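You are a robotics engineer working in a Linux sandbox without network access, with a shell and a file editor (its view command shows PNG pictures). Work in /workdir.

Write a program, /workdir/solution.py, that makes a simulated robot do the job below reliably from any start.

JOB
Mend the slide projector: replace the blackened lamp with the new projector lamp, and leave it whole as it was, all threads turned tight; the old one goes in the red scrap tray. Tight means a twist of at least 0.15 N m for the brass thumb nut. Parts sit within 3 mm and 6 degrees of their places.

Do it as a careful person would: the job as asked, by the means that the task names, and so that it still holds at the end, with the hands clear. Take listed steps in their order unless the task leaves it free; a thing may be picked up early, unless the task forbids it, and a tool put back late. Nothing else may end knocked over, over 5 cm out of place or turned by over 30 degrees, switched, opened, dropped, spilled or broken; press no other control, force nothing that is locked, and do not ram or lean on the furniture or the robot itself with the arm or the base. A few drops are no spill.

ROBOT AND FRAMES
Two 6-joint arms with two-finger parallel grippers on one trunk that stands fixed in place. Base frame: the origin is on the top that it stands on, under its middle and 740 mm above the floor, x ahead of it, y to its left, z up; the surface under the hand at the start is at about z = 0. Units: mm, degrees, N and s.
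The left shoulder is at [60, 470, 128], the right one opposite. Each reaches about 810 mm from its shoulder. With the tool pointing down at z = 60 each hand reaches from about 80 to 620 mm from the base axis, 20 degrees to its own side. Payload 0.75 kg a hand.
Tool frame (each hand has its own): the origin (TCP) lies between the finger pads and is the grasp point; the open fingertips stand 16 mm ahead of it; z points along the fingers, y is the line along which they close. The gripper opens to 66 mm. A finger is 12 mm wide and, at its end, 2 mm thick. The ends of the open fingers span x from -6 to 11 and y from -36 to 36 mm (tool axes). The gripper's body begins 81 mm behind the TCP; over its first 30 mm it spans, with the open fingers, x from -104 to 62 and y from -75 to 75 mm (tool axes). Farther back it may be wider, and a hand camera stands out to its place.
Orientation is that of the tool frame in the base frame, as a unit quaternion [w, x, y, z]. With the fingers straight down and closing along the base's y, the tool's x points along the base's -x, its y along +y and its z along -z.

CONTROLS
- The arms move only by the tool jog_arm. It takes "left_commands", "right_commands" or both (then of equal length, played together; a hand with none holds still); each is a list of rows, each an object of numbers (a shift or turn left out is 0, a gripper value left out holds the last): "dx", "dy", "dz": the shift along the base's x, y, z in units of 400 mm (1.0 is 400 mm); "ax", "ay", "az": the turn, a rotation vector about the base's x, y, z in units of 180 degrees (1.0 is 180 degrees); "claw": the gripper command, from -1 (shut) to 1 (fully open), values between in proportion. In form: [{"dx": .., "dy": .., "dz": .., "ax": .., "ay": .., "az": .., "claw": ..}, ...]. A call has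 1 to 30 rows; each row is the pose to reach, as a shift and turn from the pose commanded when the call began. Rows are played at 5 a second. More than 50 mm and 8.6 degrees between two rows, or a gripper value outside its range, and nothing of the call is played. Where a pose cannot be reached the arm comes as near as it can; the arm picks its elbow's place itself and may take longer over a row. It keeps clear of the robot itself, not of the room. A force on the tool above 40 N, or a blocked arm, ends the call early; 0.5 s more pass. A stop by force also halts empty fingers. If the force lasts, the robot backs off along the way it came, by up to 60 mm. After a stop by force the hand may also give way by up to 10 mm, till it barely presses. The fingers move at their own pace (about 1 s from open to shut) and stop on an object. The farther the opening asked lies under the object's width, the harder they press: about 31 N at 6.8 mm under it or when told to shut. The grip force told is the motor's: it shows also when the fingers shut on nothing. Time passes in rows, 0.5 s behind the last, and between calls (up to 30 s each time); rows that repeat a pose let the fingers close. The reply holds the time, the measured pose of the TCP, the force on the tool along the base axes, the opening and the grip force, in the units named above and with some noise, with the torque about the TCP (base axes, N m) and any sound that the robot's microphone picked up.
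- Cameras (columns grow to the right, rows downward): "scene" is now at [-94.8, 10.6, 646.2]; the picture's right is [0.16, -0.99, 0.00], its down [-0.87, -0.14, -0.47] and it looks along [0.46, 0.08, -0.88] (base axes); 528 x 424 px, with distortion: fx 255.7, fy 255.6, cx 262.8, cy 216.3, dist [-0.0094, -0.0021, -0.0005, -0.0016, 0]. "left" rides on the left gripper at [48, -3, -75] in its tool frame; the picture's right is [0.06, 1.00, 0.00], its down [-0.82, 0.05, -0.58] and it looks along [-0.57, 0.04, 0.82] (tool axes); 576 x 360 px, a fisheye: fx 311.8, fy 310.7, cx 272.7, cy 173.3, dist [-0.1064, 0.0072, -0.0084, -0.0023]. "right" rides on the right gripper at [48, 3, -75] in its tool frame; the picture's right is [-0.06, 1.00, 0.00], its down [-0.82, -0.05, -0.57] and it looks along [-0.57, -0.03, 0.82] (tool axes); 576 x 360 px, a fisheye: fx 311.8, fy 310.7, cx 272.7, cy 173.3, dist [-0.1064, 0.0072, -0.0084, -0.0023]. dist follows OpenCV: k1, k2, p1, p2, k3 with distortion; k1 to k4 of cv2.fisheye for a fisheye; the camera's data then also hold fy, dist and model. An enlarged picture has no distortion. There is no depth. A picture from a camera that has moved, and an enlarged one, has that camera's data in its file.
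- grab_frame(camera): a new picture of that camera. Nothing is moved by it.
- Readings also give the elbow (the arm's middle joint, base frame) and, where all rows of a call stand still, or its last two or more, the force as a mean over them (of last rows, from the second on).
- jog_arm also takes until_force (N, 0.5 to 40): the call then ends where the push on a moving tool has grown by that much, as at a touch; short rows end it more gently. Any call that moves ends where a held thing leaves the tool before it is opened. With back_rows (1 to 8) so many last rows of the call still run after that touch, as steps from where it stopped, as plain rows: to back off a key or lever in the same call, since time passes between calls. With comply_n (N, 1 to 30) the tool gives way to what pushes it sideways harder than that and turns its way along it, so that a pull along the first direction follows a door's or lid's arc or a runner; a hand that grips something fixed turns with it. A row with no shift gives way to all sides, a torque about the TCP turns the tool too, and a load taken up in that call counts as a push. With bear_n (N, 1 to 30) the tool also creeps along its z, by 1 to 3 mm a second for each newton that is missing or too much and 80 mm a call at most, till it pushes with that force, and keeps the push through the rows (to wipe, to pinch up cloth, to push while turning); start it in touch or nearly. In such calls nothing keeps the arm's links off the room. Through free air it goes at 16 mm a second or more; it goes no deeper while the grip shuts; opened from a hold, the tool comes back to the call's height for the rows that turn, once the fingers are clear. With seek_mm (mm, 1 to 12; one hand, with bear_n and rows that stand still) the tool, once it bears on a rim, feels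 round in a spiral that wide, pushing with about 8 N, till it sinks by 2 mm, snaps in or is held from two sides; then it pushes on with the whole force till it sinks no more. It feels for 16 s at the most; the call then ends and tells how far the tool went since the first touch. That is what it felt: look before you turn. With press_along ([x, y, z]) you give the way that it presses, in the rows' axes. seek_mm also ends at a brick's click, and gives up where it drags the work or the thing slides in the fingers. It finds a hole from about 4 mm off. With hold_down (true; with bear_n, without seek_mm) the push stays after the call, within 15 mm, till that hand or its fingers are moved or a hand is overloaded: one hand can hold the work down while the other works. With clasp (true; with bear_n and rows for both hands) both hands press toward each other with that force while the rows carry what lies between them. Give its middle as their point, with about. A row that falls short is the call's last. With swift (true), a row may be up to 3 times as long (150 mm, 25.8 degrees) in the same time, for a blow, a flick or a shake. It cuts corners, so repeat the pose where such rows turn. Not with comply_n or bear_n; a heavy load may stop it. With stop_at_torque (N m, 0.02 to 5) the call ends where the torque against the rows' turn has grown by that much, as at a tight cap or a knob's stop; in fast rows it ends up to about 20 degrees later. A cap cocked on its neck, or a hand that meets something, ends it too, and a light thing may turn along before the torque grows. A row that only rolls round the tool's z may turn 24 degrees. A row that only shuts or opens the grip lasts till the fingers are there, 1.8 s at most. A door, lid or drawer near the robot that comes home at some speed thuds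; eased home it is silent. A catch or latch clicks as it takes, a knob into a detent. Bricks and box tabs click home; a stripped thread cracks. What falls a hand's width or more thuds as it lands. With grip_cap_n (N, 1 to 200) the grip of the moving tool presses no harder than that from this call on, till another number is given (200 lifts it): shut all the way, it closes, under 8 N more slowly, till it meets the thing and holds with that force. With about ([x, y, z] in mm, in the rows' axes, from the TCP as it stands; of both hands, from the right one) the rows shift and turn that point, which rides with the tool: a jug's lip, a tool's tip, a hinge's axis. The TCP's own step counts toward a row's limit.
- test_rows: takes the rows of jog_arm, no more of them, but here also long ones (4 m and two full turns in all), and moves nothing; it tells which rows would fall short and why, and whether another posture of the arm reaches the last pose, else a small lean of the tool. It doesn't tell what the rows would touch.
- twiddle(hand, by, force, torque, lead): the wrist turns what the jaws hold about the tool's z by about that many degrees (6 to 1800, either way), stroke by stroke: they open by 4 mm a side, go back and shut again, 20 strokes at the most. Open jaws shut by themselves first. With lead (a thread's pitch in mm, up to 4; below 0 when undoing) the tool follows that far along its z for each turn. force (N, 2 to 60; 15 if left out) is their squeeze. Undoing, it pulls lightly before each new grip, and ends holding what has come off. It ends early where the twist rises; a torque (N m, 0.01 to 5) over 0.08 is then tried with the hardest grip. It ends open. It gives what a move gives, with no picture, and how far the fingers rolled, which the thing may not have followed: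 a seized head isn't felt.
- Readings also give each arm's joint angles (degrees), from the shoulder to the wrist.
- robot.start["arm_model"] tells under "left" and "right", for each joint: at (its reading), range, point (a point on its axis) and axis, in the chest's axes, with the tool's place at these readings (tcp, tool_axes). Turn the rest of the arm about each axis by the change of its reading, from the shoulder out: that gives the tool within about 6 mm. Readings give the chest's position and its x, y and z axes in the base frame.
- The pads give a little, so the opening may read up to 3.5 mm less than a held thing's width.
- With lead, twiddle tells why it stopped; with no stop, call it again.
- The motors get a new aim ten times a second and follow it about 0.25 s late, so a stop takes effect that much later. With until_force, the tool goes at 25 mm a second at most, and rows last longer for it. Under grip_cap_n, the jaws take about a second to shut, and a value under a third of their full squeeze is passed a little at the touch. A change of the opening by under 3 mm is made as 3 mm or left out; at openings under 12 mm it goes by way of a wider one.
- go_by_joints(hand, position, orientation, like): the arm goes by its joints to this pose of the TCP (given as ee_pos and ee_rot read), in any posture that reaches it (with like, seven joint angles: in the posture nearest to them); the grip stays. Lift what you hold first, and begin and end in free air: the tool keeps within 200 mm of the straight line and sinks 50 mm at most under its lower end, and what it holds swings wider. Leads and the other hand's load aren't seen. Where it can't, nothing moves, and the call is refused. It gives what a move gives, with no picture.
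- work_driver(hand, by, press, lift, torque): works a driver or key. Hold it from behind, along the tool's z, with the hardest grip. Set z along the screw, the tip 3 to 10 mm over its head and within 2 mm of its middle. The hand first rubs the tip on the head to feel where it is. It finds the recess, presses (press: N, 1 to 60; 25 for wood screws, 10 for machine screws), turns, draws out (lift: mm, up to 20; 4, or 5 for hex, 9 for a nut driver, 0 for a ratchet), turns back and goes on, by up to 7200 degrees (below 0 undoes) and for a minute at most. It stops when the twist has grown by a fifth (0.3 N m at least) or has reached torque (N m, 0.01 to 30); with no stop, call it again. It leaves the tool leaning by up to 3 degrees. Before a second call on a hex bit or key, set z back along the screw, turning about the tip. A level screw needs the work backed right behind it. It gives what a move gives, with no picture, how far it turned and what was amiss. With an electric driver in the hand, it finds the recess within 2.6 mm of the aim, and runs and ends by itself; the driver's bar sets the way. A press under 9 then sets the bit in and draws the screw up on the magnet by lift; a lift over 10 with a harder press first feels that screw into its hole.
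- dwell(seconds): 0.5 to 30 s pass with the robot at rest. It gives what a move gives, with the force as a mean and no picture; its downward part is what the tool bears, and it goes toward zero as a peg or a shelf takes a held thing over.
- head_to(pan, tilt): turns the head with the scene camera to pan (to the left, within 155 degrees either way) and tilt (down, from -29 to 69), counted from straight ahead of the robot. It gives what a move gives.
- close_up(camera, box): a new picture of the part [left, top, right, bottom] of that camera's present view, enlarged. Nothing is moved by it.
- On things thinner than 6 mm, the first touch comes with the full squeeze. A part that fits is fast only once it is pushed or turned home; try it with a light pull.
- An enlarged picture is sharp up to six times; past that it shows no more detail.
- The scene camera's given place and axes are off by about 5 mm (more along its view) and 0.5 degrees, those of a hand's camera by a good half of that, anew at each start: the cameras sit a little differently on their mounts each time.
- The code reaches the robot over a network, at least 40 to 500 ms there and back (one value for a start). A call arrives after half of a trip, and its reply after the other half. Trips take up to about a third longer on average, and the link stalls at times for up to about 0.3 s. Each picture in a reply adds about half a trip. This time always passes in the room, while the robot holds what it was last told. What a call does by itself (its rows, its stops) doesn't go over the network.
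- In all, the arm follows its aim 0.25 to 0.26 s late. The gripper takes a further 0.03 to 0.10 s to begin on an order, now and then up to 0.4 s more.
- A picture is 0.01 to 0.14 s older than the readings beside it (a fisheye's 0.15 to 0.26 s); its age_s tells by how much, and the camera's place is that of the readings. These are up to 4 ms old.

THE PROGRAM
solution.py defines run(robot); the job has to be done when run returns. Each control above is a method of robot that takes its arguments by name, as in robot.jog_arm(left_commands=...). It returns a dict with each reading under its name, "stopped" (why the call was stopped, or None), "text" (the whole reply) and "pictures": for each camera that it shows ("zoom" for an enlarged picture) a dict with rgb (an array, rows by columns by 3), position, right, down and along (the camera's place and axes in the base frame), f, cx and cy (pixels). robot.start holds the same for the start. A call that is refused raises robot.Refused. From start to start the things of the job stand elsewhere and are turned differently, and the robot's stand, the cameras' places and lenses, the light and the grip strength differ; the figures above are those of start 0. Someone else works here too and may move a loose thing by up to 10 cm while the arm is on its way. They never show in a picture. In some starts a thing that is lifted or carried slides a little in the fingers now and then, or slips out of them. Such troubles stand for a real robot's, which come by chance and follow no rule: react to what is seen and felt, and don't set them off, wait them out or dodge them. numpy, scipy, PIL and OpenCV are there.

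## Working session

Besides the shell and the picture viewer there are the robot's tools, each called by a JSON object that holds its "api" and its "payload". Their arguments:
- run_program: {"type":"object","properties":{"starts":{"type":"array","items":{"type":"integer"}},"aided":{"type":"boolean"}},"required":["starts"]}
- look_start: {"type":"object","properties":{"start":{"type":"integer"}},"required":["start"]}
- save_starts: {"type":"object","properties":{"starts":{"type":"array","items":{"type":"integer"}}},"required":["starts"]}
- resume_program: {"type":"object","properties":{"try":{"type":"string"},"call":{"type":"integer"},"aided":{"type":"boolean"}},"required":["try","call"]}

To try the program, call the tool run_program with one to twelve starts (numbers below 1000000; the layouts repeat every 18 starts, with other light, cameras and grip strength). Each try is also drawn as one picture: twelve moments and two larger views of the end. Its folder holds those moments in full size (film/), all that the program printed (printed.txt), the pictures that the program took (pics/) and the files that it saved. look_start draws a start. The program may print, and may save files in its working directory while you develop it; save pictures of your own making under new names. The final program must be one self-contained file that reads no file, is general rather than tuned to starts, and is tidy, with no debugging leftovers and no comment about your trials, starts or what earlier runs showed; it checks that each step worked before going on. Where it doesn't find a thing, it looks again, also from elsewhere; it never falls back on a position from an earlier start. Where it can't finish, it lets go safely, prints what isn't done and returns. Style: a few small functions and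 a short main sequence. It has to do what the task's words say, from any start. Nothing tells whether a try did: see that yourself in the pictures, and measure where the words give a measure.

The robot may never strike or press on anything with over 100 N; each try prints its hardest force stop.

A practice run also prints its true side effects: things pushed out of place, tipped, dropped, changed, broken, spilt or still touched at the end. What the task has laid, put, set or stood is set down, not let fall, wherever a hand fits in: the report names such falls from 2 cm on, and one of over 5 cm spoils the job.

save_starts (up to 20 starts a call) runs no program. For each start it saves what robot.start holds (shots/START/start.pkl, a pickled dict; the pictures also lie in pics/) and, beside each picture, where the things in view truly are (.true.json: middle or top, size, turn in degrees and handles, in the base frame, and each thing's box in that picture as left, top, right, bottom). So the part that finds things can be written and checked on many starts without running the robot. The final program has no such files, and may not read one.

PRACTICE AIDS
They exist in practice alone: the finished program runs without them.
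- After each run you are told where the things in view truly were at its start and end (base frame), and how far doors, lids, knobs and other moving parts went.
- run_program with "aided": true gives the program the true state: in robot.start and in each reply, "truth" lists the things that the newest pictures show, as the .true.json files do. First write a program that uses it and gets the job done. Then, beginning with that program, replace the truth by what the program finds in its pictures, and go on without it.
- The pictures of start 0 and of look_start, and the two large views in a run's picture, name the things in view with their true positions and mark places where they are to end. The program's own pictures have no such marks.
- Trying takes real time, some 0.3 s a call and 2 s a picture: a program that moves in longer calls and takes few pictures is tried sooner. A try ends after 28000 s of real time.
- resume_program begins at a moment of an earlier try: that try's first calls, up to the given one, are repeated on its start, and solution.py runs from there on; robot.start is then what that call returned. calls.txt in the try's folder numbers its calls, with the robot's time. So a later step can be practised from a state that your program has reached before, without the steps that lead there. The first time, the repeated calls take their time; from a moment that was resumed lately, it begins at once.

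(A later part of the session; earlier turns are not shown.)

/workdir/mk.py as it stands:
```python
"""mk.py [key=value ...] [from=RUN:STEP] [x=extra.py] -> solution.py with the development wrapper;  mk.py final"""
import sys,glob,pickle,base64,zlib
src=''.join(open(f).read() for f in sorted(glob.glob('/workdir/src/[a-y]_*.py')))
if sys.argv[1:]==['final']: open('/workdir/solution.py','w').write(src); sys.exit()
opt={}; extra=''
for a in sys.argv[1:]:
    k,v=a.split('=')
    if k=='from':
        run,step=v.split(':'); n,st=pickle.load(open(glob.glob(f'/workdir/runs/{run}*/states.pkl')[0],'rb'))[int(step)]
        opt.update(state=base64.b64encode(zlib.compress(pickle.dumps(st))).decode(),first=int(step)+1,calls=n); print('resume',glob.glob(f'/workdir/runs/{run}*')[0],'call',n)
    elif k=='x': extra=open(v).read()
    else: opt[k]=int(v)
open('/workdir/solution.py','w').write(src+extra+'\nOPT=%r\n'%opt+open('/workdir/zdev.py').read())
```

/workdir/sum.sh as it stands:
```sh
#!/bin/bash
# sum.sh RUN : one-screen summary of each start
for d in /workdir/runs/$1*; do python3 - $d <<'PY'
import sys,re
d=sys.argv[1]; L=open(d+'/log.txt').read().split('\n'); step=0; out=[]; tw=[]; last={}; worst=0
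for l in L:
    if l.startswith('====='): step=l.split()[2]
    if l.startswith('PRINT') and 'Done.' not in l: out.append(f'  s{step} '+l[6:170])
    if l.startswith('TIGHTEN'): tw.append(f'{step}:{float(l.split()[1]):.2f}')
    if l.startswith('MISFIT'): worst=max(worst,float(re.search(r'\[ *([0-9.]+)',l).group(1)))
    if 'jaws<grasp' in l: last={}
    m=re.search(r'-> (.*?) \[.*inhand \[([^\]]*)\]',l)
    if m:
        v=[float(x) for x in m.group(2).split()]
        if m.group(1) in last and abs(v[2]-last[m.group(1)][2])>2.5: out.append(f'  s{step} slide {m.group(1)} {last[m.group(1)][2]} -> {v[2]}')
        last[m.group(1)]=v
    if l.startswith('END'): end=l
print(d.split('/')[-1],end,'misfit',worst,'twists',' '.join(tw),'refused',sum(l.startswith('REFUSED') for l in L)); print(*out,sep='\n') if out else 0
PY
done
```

```bash
cd /workdir && python3 mk.py raw=1 tries=5 && cat /tmp/f2_0.txt | cut -c1-200
```

```text
  FAIL 0 1 chimney (array([409., 288.,  50.]), np.float64(-1.0)) there is no room to put the chimney down choose<best_place<put<park<g<fetch<put_on {'park': 1} 100
  FAIL 0 1 thumb nut (array([ 44., 199.,  16.]), np.float64(-1.0)) the thumb nut does not get into the hand fetch<put_on {'look_over': 10} 17
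0 new0.0:0 chi:0 hea:0 hoo:0 thu:0 thu:0 new0.0:0 hea:0 hoo:0 thu0.0:1
  FAIL 1 1 thumb nut (array([-14.,  73.,  16.]), np.float64(-1.0)) the thumb nut does not get into the hand fetch<put_on {'look_over': 10} 20
1 new0.0:0 chi:0 hea:0 hoo:0 thu0.3:1 thu-1.0:2 new0.0:0 chi-1.0:2 hea:1 hoo:0 thu:0
2 new0.0:0 chi:0 hea:0 hoo:0 thu:0 thu0.0:2 new0.0:0 chi-1.0:2 hea:0 hoo:0 thu:0 thu:1
  FAIL 3 1 heat baffle (array([236., 342.,   8.]), np.float64(1.0)) the heat baffle does not get into the hand fetch<put_on {'look_over': 10} 2
3 new0.0:0 chi:0 hea:0 hoo:0 thu0.3:2 thu:0 new0.0:0 chi0.0:2 hoo:0 thu-1.0:2 thu0.3:1
4 new0.0:1 chi:0 hea:0 hoo:0 thu:0 thu:0 new0.0:1 chi:0 hea:0 hoo:0 thu0.3:2 thu:0
5 new0.0:0 chi-1.0:2 hea:0 hoo:0 thu:0 thu0.0:2 new0.0:0 chi:1 hea:0 hoo:0 thu0.3:1 thu:1
6 new0.0:0 chi:0 hea:0 hoo:0 thu0.3:2 thu0.3:2 new0.0:0 chi:0 hea:0 hoo:0 thu0.0:2 thu:0
7 new0.0:0 chi-1.0:2 hea:0 hoo:0 thu-1.0:2 thu0.3:1 new0.0:0 chi-1.0:2 hea:0 hoo:0 thu-1.0:2 thu0.3:2
  FAIL 8 1 thumb nut (array([ 397., -204.,   11.]), np.float64(0.3)) the thumb nut does not get into the hand fetch<put_on {'look_over': 10} 6
8 new0.0:0 chi:0 hea:0 hoo:0 thu:0 thu-1.0:2 new0.0:0 chi:0 hea:0 hoo:0 thu0.0:2
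9 new0.0:1 chi:0 hea:0 hoo:0 thu-1.0:2 thu0.0:2 new0.0:1 chi:0 hea:0 hoo:0 thu:0 thu:0
10 new0.0:0 chi:0 hea:1 hoo:0 thu:0 thu0.0:1 new0.0:0 chi-1.0:2 hea:0 hoo:0 thu0.0:2 thu:0
11 new0.0:1 chi:0 hea:0 hoo:0 thu:0 thu-1.0:2 new0.0:1 chi-1.0:2 hea:0 hoo:0 thu0.0:2 thu-1.0:2
12 new0.0:0 chi:0 hea:0 hoo:0 thu0.3:1 thu:1 new0.0:0 chi:1 hea:0 hoo:0 thu0.3:1 thu0.0:1
13 new0.0:1 chi-1.0:2 hea:0 hoo:0 thu0.0:2 thu:0 new0.0:1 chi:0 hea:0 hoo:0 thu-1.0:2 thu:0
14 new0.0:1 chi-1.0:2 hea:0 hoo:0 thu:0 thu-1.0:2 new0.0:1 chi:0 hea:0 hoo:0 thu-1.0:2 thu0.3:1
15 new0.0:0 chi:0 hea:0 hoo:0 thu0.3:1 thu-1.0:2 new0.0:0 chi:0 hea:0 hoo:0 thu0.0:2 thu0.3:1
16 new0.0:1 chi:0 hea:0 hoo:0 thu-1.0:2 thu0.0:1 new0.0:1 chi:0 hea:0 hoo:0 thu0.0:1 thu:0
17 new0.0:0 chi:0 hea:0 hoo:0 thu:0 thu0.3:1 new0.0:0 chi:0 hea:0 hoo:0 thu-1.0:2 thu:0
```

{"api": "run_program", "payload": {"starts": [200019,200020,200024,200028,200030,200034,200035,200036,200039,200040,200043,200050], "aided": true}}

```text
start 200019: the program ran to its end; ended at 992 s after 722 calls; force stops 0; side effects: none; picture: runs/041_start200019/film.png
truly, at the start (base frame, mm): slide projector middle [161.0, 0.0, 87.0], turned -79.0 degrees; lamp hood middle [149.0, 65.0, 107.0], turned -79.0 degrees; new projector lamp middle [92.0, -307.0, 24.0], turned -164.0 degrees; brass thumb nut middle [111.0, 58.0, 178.0], turned -79.0 degrees; brass thumb nut middle [186.0, 72.0, 178.0], turned -79.0 degrees; scrap top [70.0, 252.0, 4.0], turned -116.0 degrees; projector leaflet middle [407.0, 361.0, 133.0], turned -88.0 degrees; red scrap tray middle [70.0, 252.0, 15.0], turned -116.0 degrees; spare lamp parts board middle [117.0, -282.0, 11.0], turned -102.0 degrees
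truly, at the end (base frame, mm): slide projector middle [161.0, 0.0, 87.0], turned -79.0 degrees; lamp hood middle [148.0, 65.0, 106.0], turned -79.0 degrees; brass thumb nut middle [112.0, 58.0, 178.0], turned 119.0 degrees; brass thumb nut middle [186.0, 72.0, 178.0], turned -45.0 degrees; blackened lamp middle [72.0, 256.0, 20.0], turned -57.0 degrees; scrap top [70.0, 252.0, 4.0], turned -116.0 degrees; projector leaflet middle [407.0, 361.0, 133.0], turned -88.0 degrees; spare lamp parts board middle [117.0, -282.0, 11.0], turned -102.0 degrees
Done.

start 200020: the program ran to its end; ended at 1158 s after 690 calls; force stops 0; side effects: none; picture: runs/041_start200020/film.png
truly, at the start (base frame, mm): slide projector middle [184.0, 91.0, 87.0], turned 38.0 degrees; lamp hood middle [132.0, 50.0, 107.0], turned 38.0 degrees; new projector lamp middle [353.0, 182.0, 24.0], turned 56.0 degrees; brass thumb nut middle [156.0, 21.0, 178.0], turned 38.0 degrees; brass thumb nut middle [109.0, 80.0, 178.0], turned 38.0 degrees; scrap top [-4.0, -202.0, 4.0], turned 49.0 degrees; spare lamp parts board middle [352.0, 226.0, 11.0], turned 33.0 degrees
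truly, at the end (base frame, mm): slide projector middle [184.0, 92.0, 87.0], turned 38.0 degrees; lamp hood middle [133.0, 51.0, 106.0], turned 38.0 degrees; new projector lamp middle [132.0, 51.0, 79.0], turned 161.0 degrees; brass thumb nut middle [156.0, 21.0, 178.0], turned 66.0 degrees; brass thumb nut middle [109.0, 81.0, 178.0], turned 79.0 degrees; blackened lamp middle [3.0, -205.0, 20.0], turned 139.0 degrees; scrap top [-4.0, -202.0, 4.0], turned 49.0 degrees; spare lamp parts board middle [352.0, 226.0, 11.0], turned 33.0 degrees
truly, parts that move: toaster browning dial turns from 0 (shut) to 250 (open) degrees: 100 at the start, 100 to 100 on the way, 100 at the end
Done.

start 200024: the program ran to its end; ended at 1013 s after 705 calls; force stops 0; side effects: none; picture: runs/041_start200024/film.png
truly, at the start (base frame, mm): slide projector middle [291.0, 11.0, 87.0], turned 102.0 degrees; lamp hood middle [304.0, -53.0, 107.0], turned 102.0 degrees; new projector lamp middle [316.0, 172.0, 16.0], turned -130.0 degrees; brass thumb nut middle [341.0, -46.0, 178.0], turned 102.0 degrees; brass thumb nut middle [267.0, -61.0, 178.0], turned 102.0 degrees; scrap top [41.0, -166.0, 4.0], turned 72.0 degrees; red scrap tray middle [41.0, -166.0, 15.0], turned 72.0 degrees; spare lamp parts board middle [442.0, 297.0, 11.0], turned 18.0 degrees
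truly, at the end (base frame, mm): slide projector middle [291.0, 11.0, 87.0], turned 102.0 degrees; lamp hood middle [304.0, -53.0, 106.0], turned 102.0 degrees; new projector lamp middle [305.0, -53.0, 79.0], turned -124.0 degrees; brass thumb nut middle [342.0, -46.0, 178.0], turned 131.0 degrees; brass thumb nut middle [268.0, -61.0, 178.0], turned 138.0 degrees; blackened lamp middle [32.0, -159.0, 20.0], turned 143.0 degrees; scrap top [41.0, -166.0, 4.0], turned 72.0 degrees; spare lamp parts board middle [442.0, 297.0, 11.0], turned 18.0 degrees
truly, parts that move: toaster browning dial turns from 0 (shut) to 250 (open) degrees: 100 at the start, 100 to 100 on the way, 100 at the end; toaster lever slides from 0 (shut) to 76 (open) mm: -0 at the start, -0 to -0 on the way, -0 at the end
Done.

start 200028: the program ran to its end; ended at 956 s after 705 calls; force stops 0; side effects: none; picture: runs/041_start200028/film.png
truly, at the start (base frame, mm): slide projector middle [181.0, -22.0, 87.0], turned 84.0 degrees; lamp hood middle [174.0, -88.0, 107.0], turned 84.0 degrees; new projector lamp middle [109.0, 261.0, 24.0], turned -17.0 degrees; brass thumb nut middle [212.0, -92.0, 178.0], turned 84.0 degrees; brass thumb nut middle [137.0, -84.0, 178.0], turned 84.0 degrees; scrap top [155.0, -295.0, 4.0], turned 56.0 degrees; red scrap tray middle [155.0, -295.0, 15.0], turned 56.0 degrees; spare lamp parts board middle [80.0, 252.0, 11.0], turned 65.0 degrees
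truly, at the end (base frame, mm): slide projector middle [182.0, -22.0, 87.0], turned 84.0 degrees; lamp hood middle [176.0, -87.0, 106.0], turned 84.0 degrees; new projector lamp middle [174.0, -87.0, 79.0], turned 167.0 degrees; brass thumb nut middle [212.0, -92.0, 178.0], turned 101.0 degrees; brass thumb nut middle [137.0, -83.0, 178.0], turned 108.0 degrees; blackened lamp middle [147.0, -298.0, 20.0], turned 116.0 degrees; scrap top [155.0, -295.0, 4.0], turned 56.0 degrees; toaster browning dial middle [270.0, -682.0, 38.0], turned to 100.0 degrees (shut 0.0, open 250.0); toaster cancel button middle [330.0, -685.0, 38.0], slid to -0.0 (shut 0.0, open 2.0); toaster lever middle [300.0, -791.0, 126.0], slid to -0.0 (shut 0.0, open 76.0); red scrap tray middle [155.0, -295.0, 15.0], turned 56.0 degrees; toaster middle [300.0, -822.0, 95.0], turned 180.0 degrees; spare lamp parts board middle [80.0, 252.0, 11.0], turned 65.0 degrees
truly, parts that move: toaster browning dial turns from 0 (shut) to 250 (open) degrees: 100 at the start, 100 to 100 on the way, 100 at the end; toaster cancel button slides from 0 (shut) to 2 (open) mm: -0 at the start, -0 to -0 on the way, -0 at the end; toaster lever slides from 0 (shut) to 76 (open) mm: -0 at the start, -0 to -0 on the way, -0 at the end; kettle switch turns from 0 (shut) to 14 (open) degrees: 0 at the start, 0 to 0 on the way, 0 at the end
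Done.

start 200030: the program ran to its end; ended at 929 s after 706 calls; force stops 0; side effects: none; picture: runs/041_start200030/film.png
truly, at the start (base frame, mm): slide projector middle [216.0, 128.0, 87.0], turned 2.0 degrees; lamp hood middle [150.0, 125.0, 107.0], turned 2.0 degrees; new projector lamp middle [428.0, 285.0, 24.0], turned -30.0 degrees; brass thumb nut middle [151.0, 87.0, 178.0], turned 2.0 degrees; brass thumb nut middle [148.0, 163.0, 178.0], turned 2.0 degrees; scrap top [31.0, -219.0, 4.0], turned 9.0 degrees; spare lamp parts board middle [459.0, 251.0, 11.0], turned 24.0 degrees
truly, at the end (base frame, mm): slide projector middle [216.0, 128.0, 87.0], turned 2.0 degrees; lamp hood middle [149.0, 124.0, 106.0], turned 2.0 degrees; new projector lamp middle [150.0, 125.0, 79.0], turned 60.0 degrees; brass thumb nut middle [151.0, 87.0, 178.0], turned 41.0 degrees; brass thumb nut middle [148.0, 163.0, 178.0], turned 42.0 degrees; blackened lamp middle [30.0, -200.0, 20.0], turned 100.0 degrees; scrap top [31.0, -219.0, 4.0], turned 9.0 degrees; spare lamp parts board middle [459.0, 251.0, 11.0], turned 24.0 degrees
truly, parts that move: toaster browning dial turns from 0 (shut) to 250 (open) degrees: 100 at the start, 100 to 100 on the way, 100 at the end; toaster cancel button slides from 0 (shut) to 2 (open) mm: -0 at the start, -0 to -0 on the way, -0 at the end; toaster lever slides from 0 (shut) to 76 (open) mm: -0 at the start, -0 to -0 on the way, -0 at the end
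Done.

start 200034: the program ran to its end; ended at 801 s after 592 calls; force stops 0; side effects: none; picture: runs/041_start200034/film.png
truly, at the start (base frame, mm): slide projector middle [149.0, 99.0, 87.0], turned -87.0 degrees; lamp hood middle [146.0, 164.0, 107.0], turned -87.0 degrees; new projector lamp middle [234.0, -230.0, 24.0], turned -48.0 degrees; brass thumb nut middle [108.0, 163.0, 178.0], turned -87.0 degrees; brass thumb nut middle [184.0, 166.0, 178.0], turned -87.0 degrees; scrap top [260.0, 330.0, 4.0], turned -104.0 degrees; red scrap tray middle [260.0, 330.0, 15.0], turned -104.0 degrees; projector leaflet middle [563.0, 394.0, 133.0], turned -96.0 degrees; spare lamp parts board middle [268.0, -240.0, 11.0], turned -69.0 degrees
truly, at the end (base frame, mm): slide projector middle [150.0, 98.0, 87.0], turned -87.0 degrees; lamp hood middle [147.0, 164.0, 106.0], turned -87.0 degrees; new projector lamp middle [147.0, 164.0, 79.0], turned -31.0 degrees; brass thumb nut middle [109.0, 163.0, 178.0], turned -46.0 degrees; brass thumb nut middle [185.0, 166.0, 178.0], turned -48.0 degrees; blackened lamp middle [256.0, 323.0, 20.0], turned 153.0 degrees; scrap top [260.0, 329.0, 4.0], turned -104.0 degrees; red scrap tray middle [260.0, 329.0, 15.0], turned -104.0 degrees; projector leaflet middle [563.0, 394.0, 133.0], turned -96.0 degrees; spare lamp parts board middle [269.0, -242.0, 11.0], turned -69.0 degrees
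truly, parts that move: toaster browning dial turns from 0 (shut) to 250 (open) degrees: 100 at the start, 100 to 100 on the way, 100 at the end; toaster cancel button slides from 0 (shut) to 2 (open) mm: -0 at the start, -0 to -0 on the way, -0 at the end
Done.

start 200035: the program ran to its end; ended at 1026 s after 674 calls; force stops 0; side effects: none; picture: runs/041_start200035/film.png
truly, at the start (base frame, mm): slide projector middle [185.0, 13.0, 87.0], turned -84.0 degrees; lamp hood middle [179.0, 79.0, 107.0], turned -84.0 degrees; new projector lamp middle [196.0, -228.0, 24.0], turned -127.0 degrees; brass thumb nut middle [141.0, 75.0, 178.0], turned -84.0 degrees; brass thumb nut middle [217.0, 83.0, 178.0], turned -84.0 degrees; scrap top [173.0, 290.0, 4.0], turned -111.0 degrees; red scrap tray middle [173.0, 290.0, 15.0], turned -111.0 degrees; spare lamp parts board middle [169.0, -263.0, 11.0], turned -74.0 degrees; projector leaflet middle [555.0, 399.0, 133.0], turned -96.0 degrees
truly, at the end (base frame, mm): slide projector middle [185.0, 13.0, 87.0], turned -84.0 degrees; lamp hood middle [179.0, 78.0, 106.0], turned -84.0 degrees; new projector lamp middle [179.0, 79.0, 79.0], turned -4.0 degrees; brass thumb nut middle [141.0, 75.0, 178.0], turned -45.0 degrees; brass thumb nut middle [217.0, 82.0, 178.0], turned -43.0 degrees; blackened lamp middle [166.0, 294.0, 20.0], turned 145.0 degrees; scrap top [173.0, 290.0, 4.0], turned -111.0 degrees; projector leaflet middle [555.0, 399.0, 133.0], turned -96.0 degrees; red scrap tray middle [173.0, 290.0, 15.0], turned -111.0 degrees; spare lamp parts board middle [169.0, -263.0, 11.0], turned -74.0 degrees
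truly, parts that move: toaster browning dial turns from 0 (shut) to 250 (open) degrees: 100 at the start, 100 to 100 on the way, 100 at the end
Done.

start 200036: the program ran to its end; ended at 840 s after 621 calls; force stops 0; side effects: none; picture: runs/041_start200036/film.png
truly, at the start (base frame, mm): slide projector middle [246.0, 37.0, 87.0], turned -114.0 degrees; lamp hood middle [273.0, 97.0, 107.0], turned -114.0 degrees; new projector lamp middle [270.0, -278.0, 24.0], turned 91.0 degrees; brass thumb nut middle [239.0, 113.0, 178.0], turned -114.0 degrees; brass thumb nut middle [308.0, 81.0, 178.0], turned -114.0 degrees; scrap top [223.0, 345.0, 4.0], turned -68.0 degrees; red scrap tray middle [223.0, 345.0, 15.0], turned -68.0 degrees; spare lamp parts board middle [233.0, -244.0, 11.0], turned -77.0 degrees; projector leaflet middle [543.0, 413.0, 133.0], turned -89.0 degrees
truly, at the end (base frame, mm): slide projector middle [247.0, 37.0, 87.0], turned -115.0 degrees; lamp hood middle [275.0, 96.0, 106.0], turned -115.0 degrees; new projector lamp middle [274.0, 97.0, 79.0], turned -34.0 degrees; brass thumb nut middle [240.0, 113.0, 178.0], turned -77.0 degrees; brass thumb nut middle [309.0, 81.0, 178.0], turned -94.0 degrees; blackened lamp middle [228.0, 350.0, 20.0], turned -22.0 degrees; scrap top [224.0, 345.0, 4.0], turned -68.0 degrees; red scrap tray middle [224.0, 345.0, 15.0], turned -68.0 degrees; projector leaflet middle [543.0, 413.0, 133.0], turned -89.0 degrees; spare lamp parts board middle [233.0, -244.0, 11.0], turned -77.0 degrees
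Done.

start 200039: the program ran to its end; ended at 570 s after 441 calls; force stops 0; side effects: none; picture: runs/041_start200039/film.png
truly, at the start (base frame, mm): slide projector middle [229.0, 52.0, 87.0], turned -129.0 degrees; lamp hood middle [270.0, 104.0, 107.0], turned -129.0 degrees; new projector lamp middle [174.0, -249.0, 22.0], turned -133.0 degrees; brass thumb nut middle [241.0, 127.0, 178.0], turned -129.0 degrees; brass thumb nut middle [300.0, 80.0, 178.0], turned -129.0 degrees; scrap top [154.0, 310.0, 4.0], turned -72.0 degrees; red scrap tray middle [154.0, 310.0, 15.0], turned -72.0 degrees; projector leaflet middle [497.0, 395.0, 133.0], turned -87.0 degrees; spare lamp parts board middle [226.0, -279.0, 11.0], turned -96.0 degrees
truly, at the end (base frame, mm): slide projector middle [229.0, 52.0, 87.0], turned -129.0 degrees; lamp chimney middle [270.0, 104.0, 84.0], turned -129.0 degrees; copper heat baffle middle [230.0, 483.0, 9.0], turned 153.0 degrees; lamp hood middle [294.0, 364.0, 73.0], turned -93.0 degrees; new projector lamp middle [270.0, 104.0, 79.0], turned -66.0 degrees; brass thumb nut middle [318.0, 245.0, 16.0], turned -33.0 degrees; brass thumb nut middle [100.0, 123.0, 16.0], turned -78.0 degrees; blackened lamp middle [146.0, 326.0, 20.0], turned -40.0 degrees; scrap top [154.0, 310.0, 4.0], turned -72.0 degrees; projector leaflet middle [497.0, 395.0, 133.0], turned -87.0 degrees; red scrap tray middle [154.0, 310.0, 15.0], turned -72.0 degrees; spare lamp parts board middle [226.0, -279.0, 11.0], turned -96.0 degrees
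truly, parts that move: toaster browning dial turns from 0 (shut) to 250 (open) degrees: 100 at the start, 100 to 100 on the way, 100 at the end
Trouble: the heat baffle is not where it should be
Trouble: there is no room to take the heat baffle
Trouble: there is no room to take the heat baffle
Trouble: there is no room to take the heat baffle
Trouble: there is no room to take the heat baffle
Not done: fit the heat baffle, fit the hood, fit the thumb nut, fit the thumb nut, draw back

start 200040: the program ran to its end; ended at 926 s after 669 calls; force stops 0; side effects: none; picture: runs/041_start200040/film.png
truly, at the start (base frame, mm): slide projector middle [221.0, -26.0, 87.0], turned -120.0 degrees; lamp hood middle [254.0, 31.0, 107.0], turned -120.0 degrees; new projector lamp middle [275.0, -318.0, 24.0], turned 139.0 degrees; brass thumb nut middle [222.0, 50.0, 178.0], turned -120.0 degrees; brass thumb nut middle [287.0, 12.0, 178.0], turned -120.0 degrees; scrap top [203.0, 387.0, 4.0], turned -119.0 degrees; spare lamp parts board middle [243.0, -279.0, 11.0], turned -103.0 degrees; red scrap tray middle [203.0, 387.0, 15.0], turned -119.0 degrees
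truly, at the end (base frame, mm): slide projector middle [221.0, -26.0, 87.0], turned -120.0 degrees; lamp hood middle [255.0, 30.0, 106.0], turned -120.0 degrees; new projector lamp middle [254.0, 31.0, 79.0], turned -62.0 degrees; brass thumb nut middle [221.0, 50.0, 178.0], turned -80.0 degrees; brass thumb nut middle [287.0, 12.0, 178.0], turned -102.0 degrees; blackened lamp middle [203.0, 390.0, 20.0], turned -16.0 degrees; scrap top [203.0, 387.0, 4.0], turned -119.0 degrees; red scrap tray middle [203.0, 387.0, 15.0], turned -119.0 degrees; projector leaflet middle [540.0, 409.0, 133.0], turned -90.0 degrees; spare lamp parts board middle [243.0, -278.0, 11.0], turned -103.0 degrees; toaster browning dial middle [80.0, 732.0, 38.0], turned to 100.0 degrees (shut 0.0, open 250.0)
truly, parts that move: toaster browning dial turns from 0 (shut) to 250 (open) degrees: 100 at the start, 100 to 100 on the way, 100 at the end; toaster cancel button slides from 0 (shut) to 2 (open) mm: -0 at the start, -0 to -0 on the way, -0 at the end; toaster lever slides from 0 (shut) to 76 (open) mm: -0 at the start, -0 to -0 on the way, -0 at the end
Done.

start 200043: the program ran to its end; ended at 1006 s after 734 calls; force stops 0; side effects: none; picture: runs/041_start200043/film.png
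truly, at the start (base frame, mm): slide projector middle [215.0, 179.0, 87.0], turned 9.0 degrees; lamp hood middle [150.0, 168.0, 107.0], turned 9.0 degrees; new projector lamp middle [489.0, 305.0, 24.0], turned -119.0 degrees; brass thumb nut middle [156.0, 130.0, 178.0], turned 9.0 degrees; brass thumb nut middle [144.0, 205.0, 178.0], turned 9.0 degrees; scrap top [25.0, -204.0, 4.0], turned 26.0 degrees; spare lamp parts board middle [483.0, 269.0, 11.0], turned 55.0 degrees
truly, at the end (base frame, mm): slide projector middle [215.0, 179.0, 87.0], turned 9.0 degrees; lamp hood middle [150.0, 167.0, 106.0], turned 10.0 degrees; new projector lamp middle [150.0, 168.0, 79.0], turned 112.0 degrees; brass thumb nut middle [156.0, 130.0, 178.0], turned 50.0 degrees; brass thumb nut middle [144.0, 205.0, 178.0], turned 48.0 degrees; blackened lamp middle [31.0, -205.0, 20.0], turned 116.0 degrees; scrap top [25.0, -203.0, 4.0], turned 26.0 degrees; spare lamp parts board middle [483.0, 269.0, 11.0], turned 55.0 degrees
truly, parts that move: toaster browning dial turns from 0 (shut) to 250 (open) degrees: 100 at the start, 100 to 100 on the way, 100 at the end
Done.

start 200050: the program ran to its end; ended at 1192 s after 852 calls; force stops 0; side effects: none; picture: runs/041_start200050/film.png
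truly, at the start (base frame, mm): slide projector middle [199.0, -66.0, 87.0], turned -49.0 degrees; lamp hood middle [155.0, -16.0, 107.0], turned -49.0 degrees; new projector lamp middle [103.0, -280.0, 24.0], turned -77.0 degrees; brass thumb nut middle [127.0, -41.0, 178.0], turned -49.0 degrees; brass thumb nut middle [184.0, 9.0, 178.0], turned -49.0 degrees; scrap top [51.0, 254.0, 4.0], turned -85.0 degrees; projector leaflet middle [389.0, 338.0, 133.0], turned -93.0 degrees; spare lamp parts board middle [111.0, -311.0, 11.0], turned -114.0 degrees; red scrap tray middle [51.0, 254.0, 15.0], turned -85.0 degrees
truly, at the end (base frame, mm): slide projector middle [199.0, -66.0, 87.0], turned -49.0 degrees; lamp hood middle [154.0, -15.0, 106.0], turned -49.0 degrees; new projector lamp middle [155.0, -16.0, 79.0], turned -33.0 degrees; brass thumb nut middle [127.0, -41.0, 178.0], turned -12.0 degrees; brass thumb nut middle [184.0, 9.0, 178.0], turned 36.0 degrees; blackened lamp middle [50.0, 258.0, 20.0], turned -175.0 degrees; scrap top [51.0, 254.0, 4.0], turned -85.0 degrees; projector leaflet middle [389.0, 338.0, 133.0], turned -93.0 degrees; spare lamp parts board middle [111.0, -311.0, 11.0], turned -114.0 degrees
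Trouble: the new lamp does not get into the hand
Done.
```

```bash
cd /workdir && ./sum.sh 041; awk '/STEP 9/,/STEP 10/' runs/041_start200039/log.txt | cut -c1-190 | grep -v 'go<feel\|go<settle' | head -50
```

```text
041_start200019 END t 992.0 cpu 33 misfit 1.1 twists 11:0.21 11:0.26 11:0.20 12:0.28 refused 0
  s7 slide new lamp 32.3 -> 23.9
041_start200020 END t 1158.1 cpu 63 misfit 0.6 twists 11:0.28 12:0.20 12:0.28 refused 1
041_start200024 END t 1013.3 cpu 32 misfit 1.1 twists 11:0.26 12:0.23 12:0.27 refused 7
041_start200028 END t 956.1 cpu 25 misfit 1.1 twists 11:0.23 11:0.32 12:0.16 12:0.23 12:0.19 12:0.27 refused 1
  s3 slide hood 129.7 -> 133.8
  s7 slide new lamp 38.5 -> 35.5
  s7 slide new lamp 35.5 -> 38.1
041_start200030 END t 928.7 cpu 28 misfit 1.4 twists 11:0.29 12:0.24 12:0.25 12:0.24 refused 0
  s2 slide thumb nut 12.7 -> 8.2
  s6 slide old lamp 63.7 -> 60.0
041_start200034 END t 800.8 cpu 47 misfit 1.0 twists 11:0.28 12:0.28 refused 0
041_start200035 END t 1026.0 cpu 23 misfit 1.2 twists 11:0.26 12:0.26 12:0.24 12:0.26 refused 0
041_start200036 END t 839.8 cpu 27 misfit 1.0 twists 11:0.28 12:0.30 refused 1
  s7 slide new lamp 38.8 -> 34.4
041_start200039 END t 569.5 cpu 32 misfit 0.8 twists  refused 0
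  s4 slide heat baffle 1.2 -> 7.0
  s7 slide new lamp 36.7 -> 32.6
  s9 Trouble: the heat baffle is not where it should be lose<by_joints<swing<swing<lower_in<seat<put_on
  s9 Trouble: there is no room to take the heat baffle choose<best_hold<grip<pick<pick_up<fetch<put_on
  s9 Trouble: there is no room to take the heat baffle choose<best_hold<grip<pick<pick_up<fetch<put_on
  s9 Trouble: there is no room to take the heat baffle choose<best_hold<grip<pick<pick_up<fetch<put_on
  s9 Trouble: there is no room to take the heat baffle choose<best_hold<grip<pick<pick_up<fetch<put_on
  s10 Not done: fit the heat baffle, fit the hood, fit the thumb nut, fit the thumb nut, draw back 
041_start200040 END t 925.6 cpu 25 misfit 1.2 twists 11:0.24 11:0.29 12:0.27 refused 3
  s3 slide hood 130.4 -> 133.9
041_start200043 END t 1005.5 cpu 59 misfit 1.0 twists 11:0.24 11:0.29 12:0.28 refused 0
  s6 slide old lamp 60.9 -> 57.2
041_start200050 END t 1191.6 cpu 84 misfit 1.4 twists 11:0.21 11:0.23 11:0.29 12:0.20 12:0.25 12:0.30 refused 0
  s7 Trouble: the new lamp does not get into the hand fetch<put_on
===== STEP 9 put_on ['heat baffle'] t 509.5 cpu 29
511.7 l jaws<grip<pick P[  0.    1.4 168. ] ln[1.  1.4] j6 -2 lag[ 3.1 -1.1 15.5  0.3] F[-1.2, 0.5, -3.4] Mz-0.08 w26.4/0.1  
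513.2 l swing<swing<reach B[215.  202.1 337.7] ln[ 0.7 -2. ] j6 -2 lag F[-0.3, 0.5, -3.4] Mz0.04 w26.4/0.1  
515.5 l swing<swing<reach B[234.8 498.9 134.3] ln[ 0.4 -0.8] j6 107 lag F[2.6, -1.0, 2.2] Mz-0.08 w26.4/0.0  
516.5 l swing<swing<reach B[256.7 503.5  81. ] ln[ 0.3 -0.7] j6 108 lag F[1.0, 1.4, 3.1] Mz-0.05 w26.4/0.0  
  FIT68 l look<measure<grip 1.00 n725 0.1s  | heat baffle 1.00 [ 1.6  0.5 -3.2  0.4  0.1  0.2]
   -> heat baffle [260.5 500.5   7.3] axis [0.   0.01 1.  ] yaw 120 err [-7.5  3.5  1.7] tilt [0]
517.6 l jaws<grip<pick B[256.8 503.5  80.1] ln[ 0.3 -0.7] j6 108 lag[ 1.1 -0.5  0.6 -0.3] F[1.1, 1.0, 1.3] Mz-0.03 w26.4/0.2  
518.9 l go<reach<grip B[258.5 502.6  43.6] ln[ 0.  -0.2] j6 109 lag[ 1.3 -0.5 -0.6 -0. ] F[0.1, 1.3, 1.4] Mz-0.07 w26.4/0.0  
  FIT69 l look<measure<grip 0.99 n634 0.1s  | heat baffle 1.00 [-0.2  0.  -0.4  0.1  0.2 -0.2]
   -> heat baffle [260.3 500.5   6.9] axis [0.   0.01 1.  ] yaw 120 err [-7.3  3.5  2.1] tilt [0]
522.6 l jaws<grasp<grip B[258.7 502.4  16.7] ln[-0.3 -0.5] j6 108 lag[ 0.4  1.  -0.2  0.1] F[-0.4, -1.4, 5.3] Mz0.06 w11.4/29.5  
523.4 l jaws<grasp<grip B[258.7 502.4  16.7] ln[-0.3 -0.5] j6 108 lag[ 0.4  1.  -0.2  0.1] F[-0.9, -1.6, 6.1] Mz0.03 w11.4/30.2  
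525.2 l go<lift_out<pick B[257.6 502.4  24.5] ln[-0.6 -0.5] j6 108 lag[8.2 2.  6.4 0.1] F[-1.4, -0.4, -5.2] Mz0.0 w11.4/29.8  
528.1 l go<lift_out<pick B[258.1 501.7  46.4] ln[-0.1 -0.5] j6 108 lag[7.8 2.8 6.7 0.3] F[0.0, 0.9, -4.7] Mz-0.07 w11.4/29.7  
  FIT70 l look<lift_out<pick 0.91 n464 0.1s  | heat baffle 1.00 [-0.2  0.4 -1.2 -0.3  0.5 -0. ]
   -> heat baffle [259.6 499.9  38. ] axis [0.   0.01 1.  ] yaw 120 inhand [-0.4  0.1  1.2] [ 0.01 -0.   -1.  ] err [-7.6  3.1 -0. ] tilt [0]
529.9 l swing<swing<lower_in B[216.3 494.2 148.7] ln[ 0.4 -0.4] j6 109 lag F[-0.5, -0.2, -3.6] Mz-0.02 w3.9/0.1  
PRINT Trouble: the heat baffle is not where it should be lose<by_joints<swing<swing<lower_in<seat<put_on
531.1 l jaws<back_off<recover B[215.8 494.1 150.3] ln[ 0.3 -0.5] j6 108 lag[4.4 1.4 5.9 0.1] F[-1.8, -2.3, -3.2] Mz0.08 w30.0/0.0  
532.6 l go<back_off<recover B[214.7 495.8 186.1] ln[ 0.7 -0.3] j6 108 lag[4.  0.2 6.2 0. ] F[-1.4, 0.8, -3.0] Mz-0.1 w30.0/0.2  
534.9 l swing<swing<rest B[287.6 464.9 343.3] ln[ 6.5 -2.5] j6 -0 lag F[-3.1, 0.3, -5.3] Mz0.1 w30.0/0.1  
  FIT71 h look<spot<find 0.97 n654 0.1s  | heat baffle 0.97 [ 0.2 -0.4 -1.6  0.5  0.1 -3.7]
   -> heat baffle [235.7 481.5   6.9] axis [ 0.   -0.01  1.  ] yaw 152 err [-5.7  1.5  2.1] tilt [0]
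536.2 l jaws<grip<pick B[288.1 464.1 344. ] ln[ 6.4 -2.5] j6 -0 lag[ 0.6 -1.2  5.5 -0.6] F[-3.0, 0.7, -4.8] Mz-0.02 w26.1/0.0  
537.4 l swing<swing<reach B[200.7 464.6 390.7] ln[ 6.6 -2.3] j6 0 lag F[-0.6, -2.1, -4.3] Mz0.11 w26.1/0.0  
539.3 l swing<swing<reach B[238.3 479.8  77.2] ln[-0.2  0.4] j6 -32 lag F[1.1, -1.2, 2.4] Mz0.09 w26.1/0.1  
  FIT72 l look<measure<grip 1.00 n701 0.1s  | heat baffle 1.00 [ 0.9 -1.8  0.9 -0.1  0.4 -0.1]
   -> heat baffle [236.6 479.7   7.8] axis [ 0.01 -0.01  1.  ] yaw 152 err [-6.6  3.3  1.2] tilt [0]
PRINT Trouble: there is no room to take the heat baffle choose<best_hold<grip<pick<pick_up<fetch<put_on
540.6 l jaws<back_off<recover B[237.7 479.9  75.8] ln[-0.4  0.4] j6 -32 lag[ 0.9  1.   1.  -0.1] F[1.4, -1.1, 0.8] Mz0.09 w36.0/0.1  
542.2 l go<back_off<recover B[237.5 479.8 110.1] ln[-0.2  0.6] j6 -33 lag[ 6.  -0.5  7.7 -0.2] F[-1.5, -0.1, -3.2] Mz0.04 w36.0/0.0  
544.6 l swing<swing<peer B[264.  543.8 128.2] ln[-0.2 -0. ] j6 -139 lag F[-2.5, -2.5, -3.3] Mz0.06 w36.0/0.1  
  FIT73 l look<check<look_over 0.94 n764 0.1s  | heat baffle 0.97 [ 0.3  0.4  0.6 -0.9 -0.1  0.1]
   -> heat baffle [236.9 480.2   8.5] axis [0.01 0.01 1.  ] yaw 152 err [-6.9  2.8  0.5] tilt [0]
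546.0 l jaws<grip<pick B[264.1 544.  128.4] ln[-0.4  0. ] j6 -139 lag[4.4 2.1 5.5 0.1] F[-1.8, -0.5, -2.4] Mz0.02 w26.1/0.1  
548.2 l swing<swing<reach B[239.7 480.4  78.9] ln[-0.2 -0.3] j6 -34 lag F[3.1, 1.2, 1.4] Mz-0.1 w26.1/0.0  
  FIT74 l look<measure<grip 1.00 n711 0.1s  | heat baffle 1.00 [ 0.4 -0.5  0.6  0.8  0.1  0.3]
   -> heat baffle [237.2 479.6   9.1] axis [ 0.01 -0.01  1.  ] yaw 153 err [-7.2  3.4 -0.1] tilt [0]
PRINT Trouble: there is no room to take the heat baffle choose<best_hold<grip<pick<pick_up<fetch<put_on
549.5 l jaws<back_off<recover B[239.6 479.6  78.9] ln[-0.2 -0.3] j6 -34 lag[ 1.  -0.9  1.3  0.1] F[1.7, 1.0, 0.9] Mz-0.07 w36.0/0.0  
551.1 l go<back_off<recover B[239.4 479.5 114. ] ln[ 0.  -0.3] j6 -34 lag[ 5.8 -0.   6.6  0. ] F[-0.1, 0.2, -3.3] Mz-0.01 w36.0/0.1  
553.5 l swing<swing<peer B[264.6 542.7 129.5] ln[-0.2  0.1] j6 -139 lag F[-3.4, -2.1, -3.2] Mz0.11 w36.0/0.1  
  FIT75 l look<check<look_over 0.92 n759 0.1s  | heat baffle 0.97 [-0.3  0.3 -0.6 -0.8 -0.1 -0.3]
   -> heat baffle [237.  479.9   8.5] axis [0.01 0.01 1.  ] yaw 152 err [-7.   3.1  0.5] tilt [0]
554.9 l jaws<grip<pick B[265.  543.2 130. ] ln[-0.2  0.1] j6 -139 lag[4.2 2.8 5.4 0.1] F[-3.2, -1.6, -2.0] Mz0.08 w26.1/0.0  
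557.0 l swing<swing<reach B[239.9 480.   78.9] ln[-0.2 -0.3] j6 -34 lag F[1.2, 1.0, 1.2] Mz-0.1 w26.1/0.0  
  FIT76 l look<measure<grip 1.00 n712 0.1s  | heat baffle 1.00 [ 0.4 -0.1  0.6  0.8  0.1  0.1]
   -> heat baffle [237.4 479.9   9.1] axis [ 0.01 -0.01  1.  ] yaw 152 err [-7.4  3.1 -0.1] tilt [0]
PRINT Trouble: there is no room to take the heat baffle choose<best_hold<grip<pick<pick_up<fetch<put_on
```

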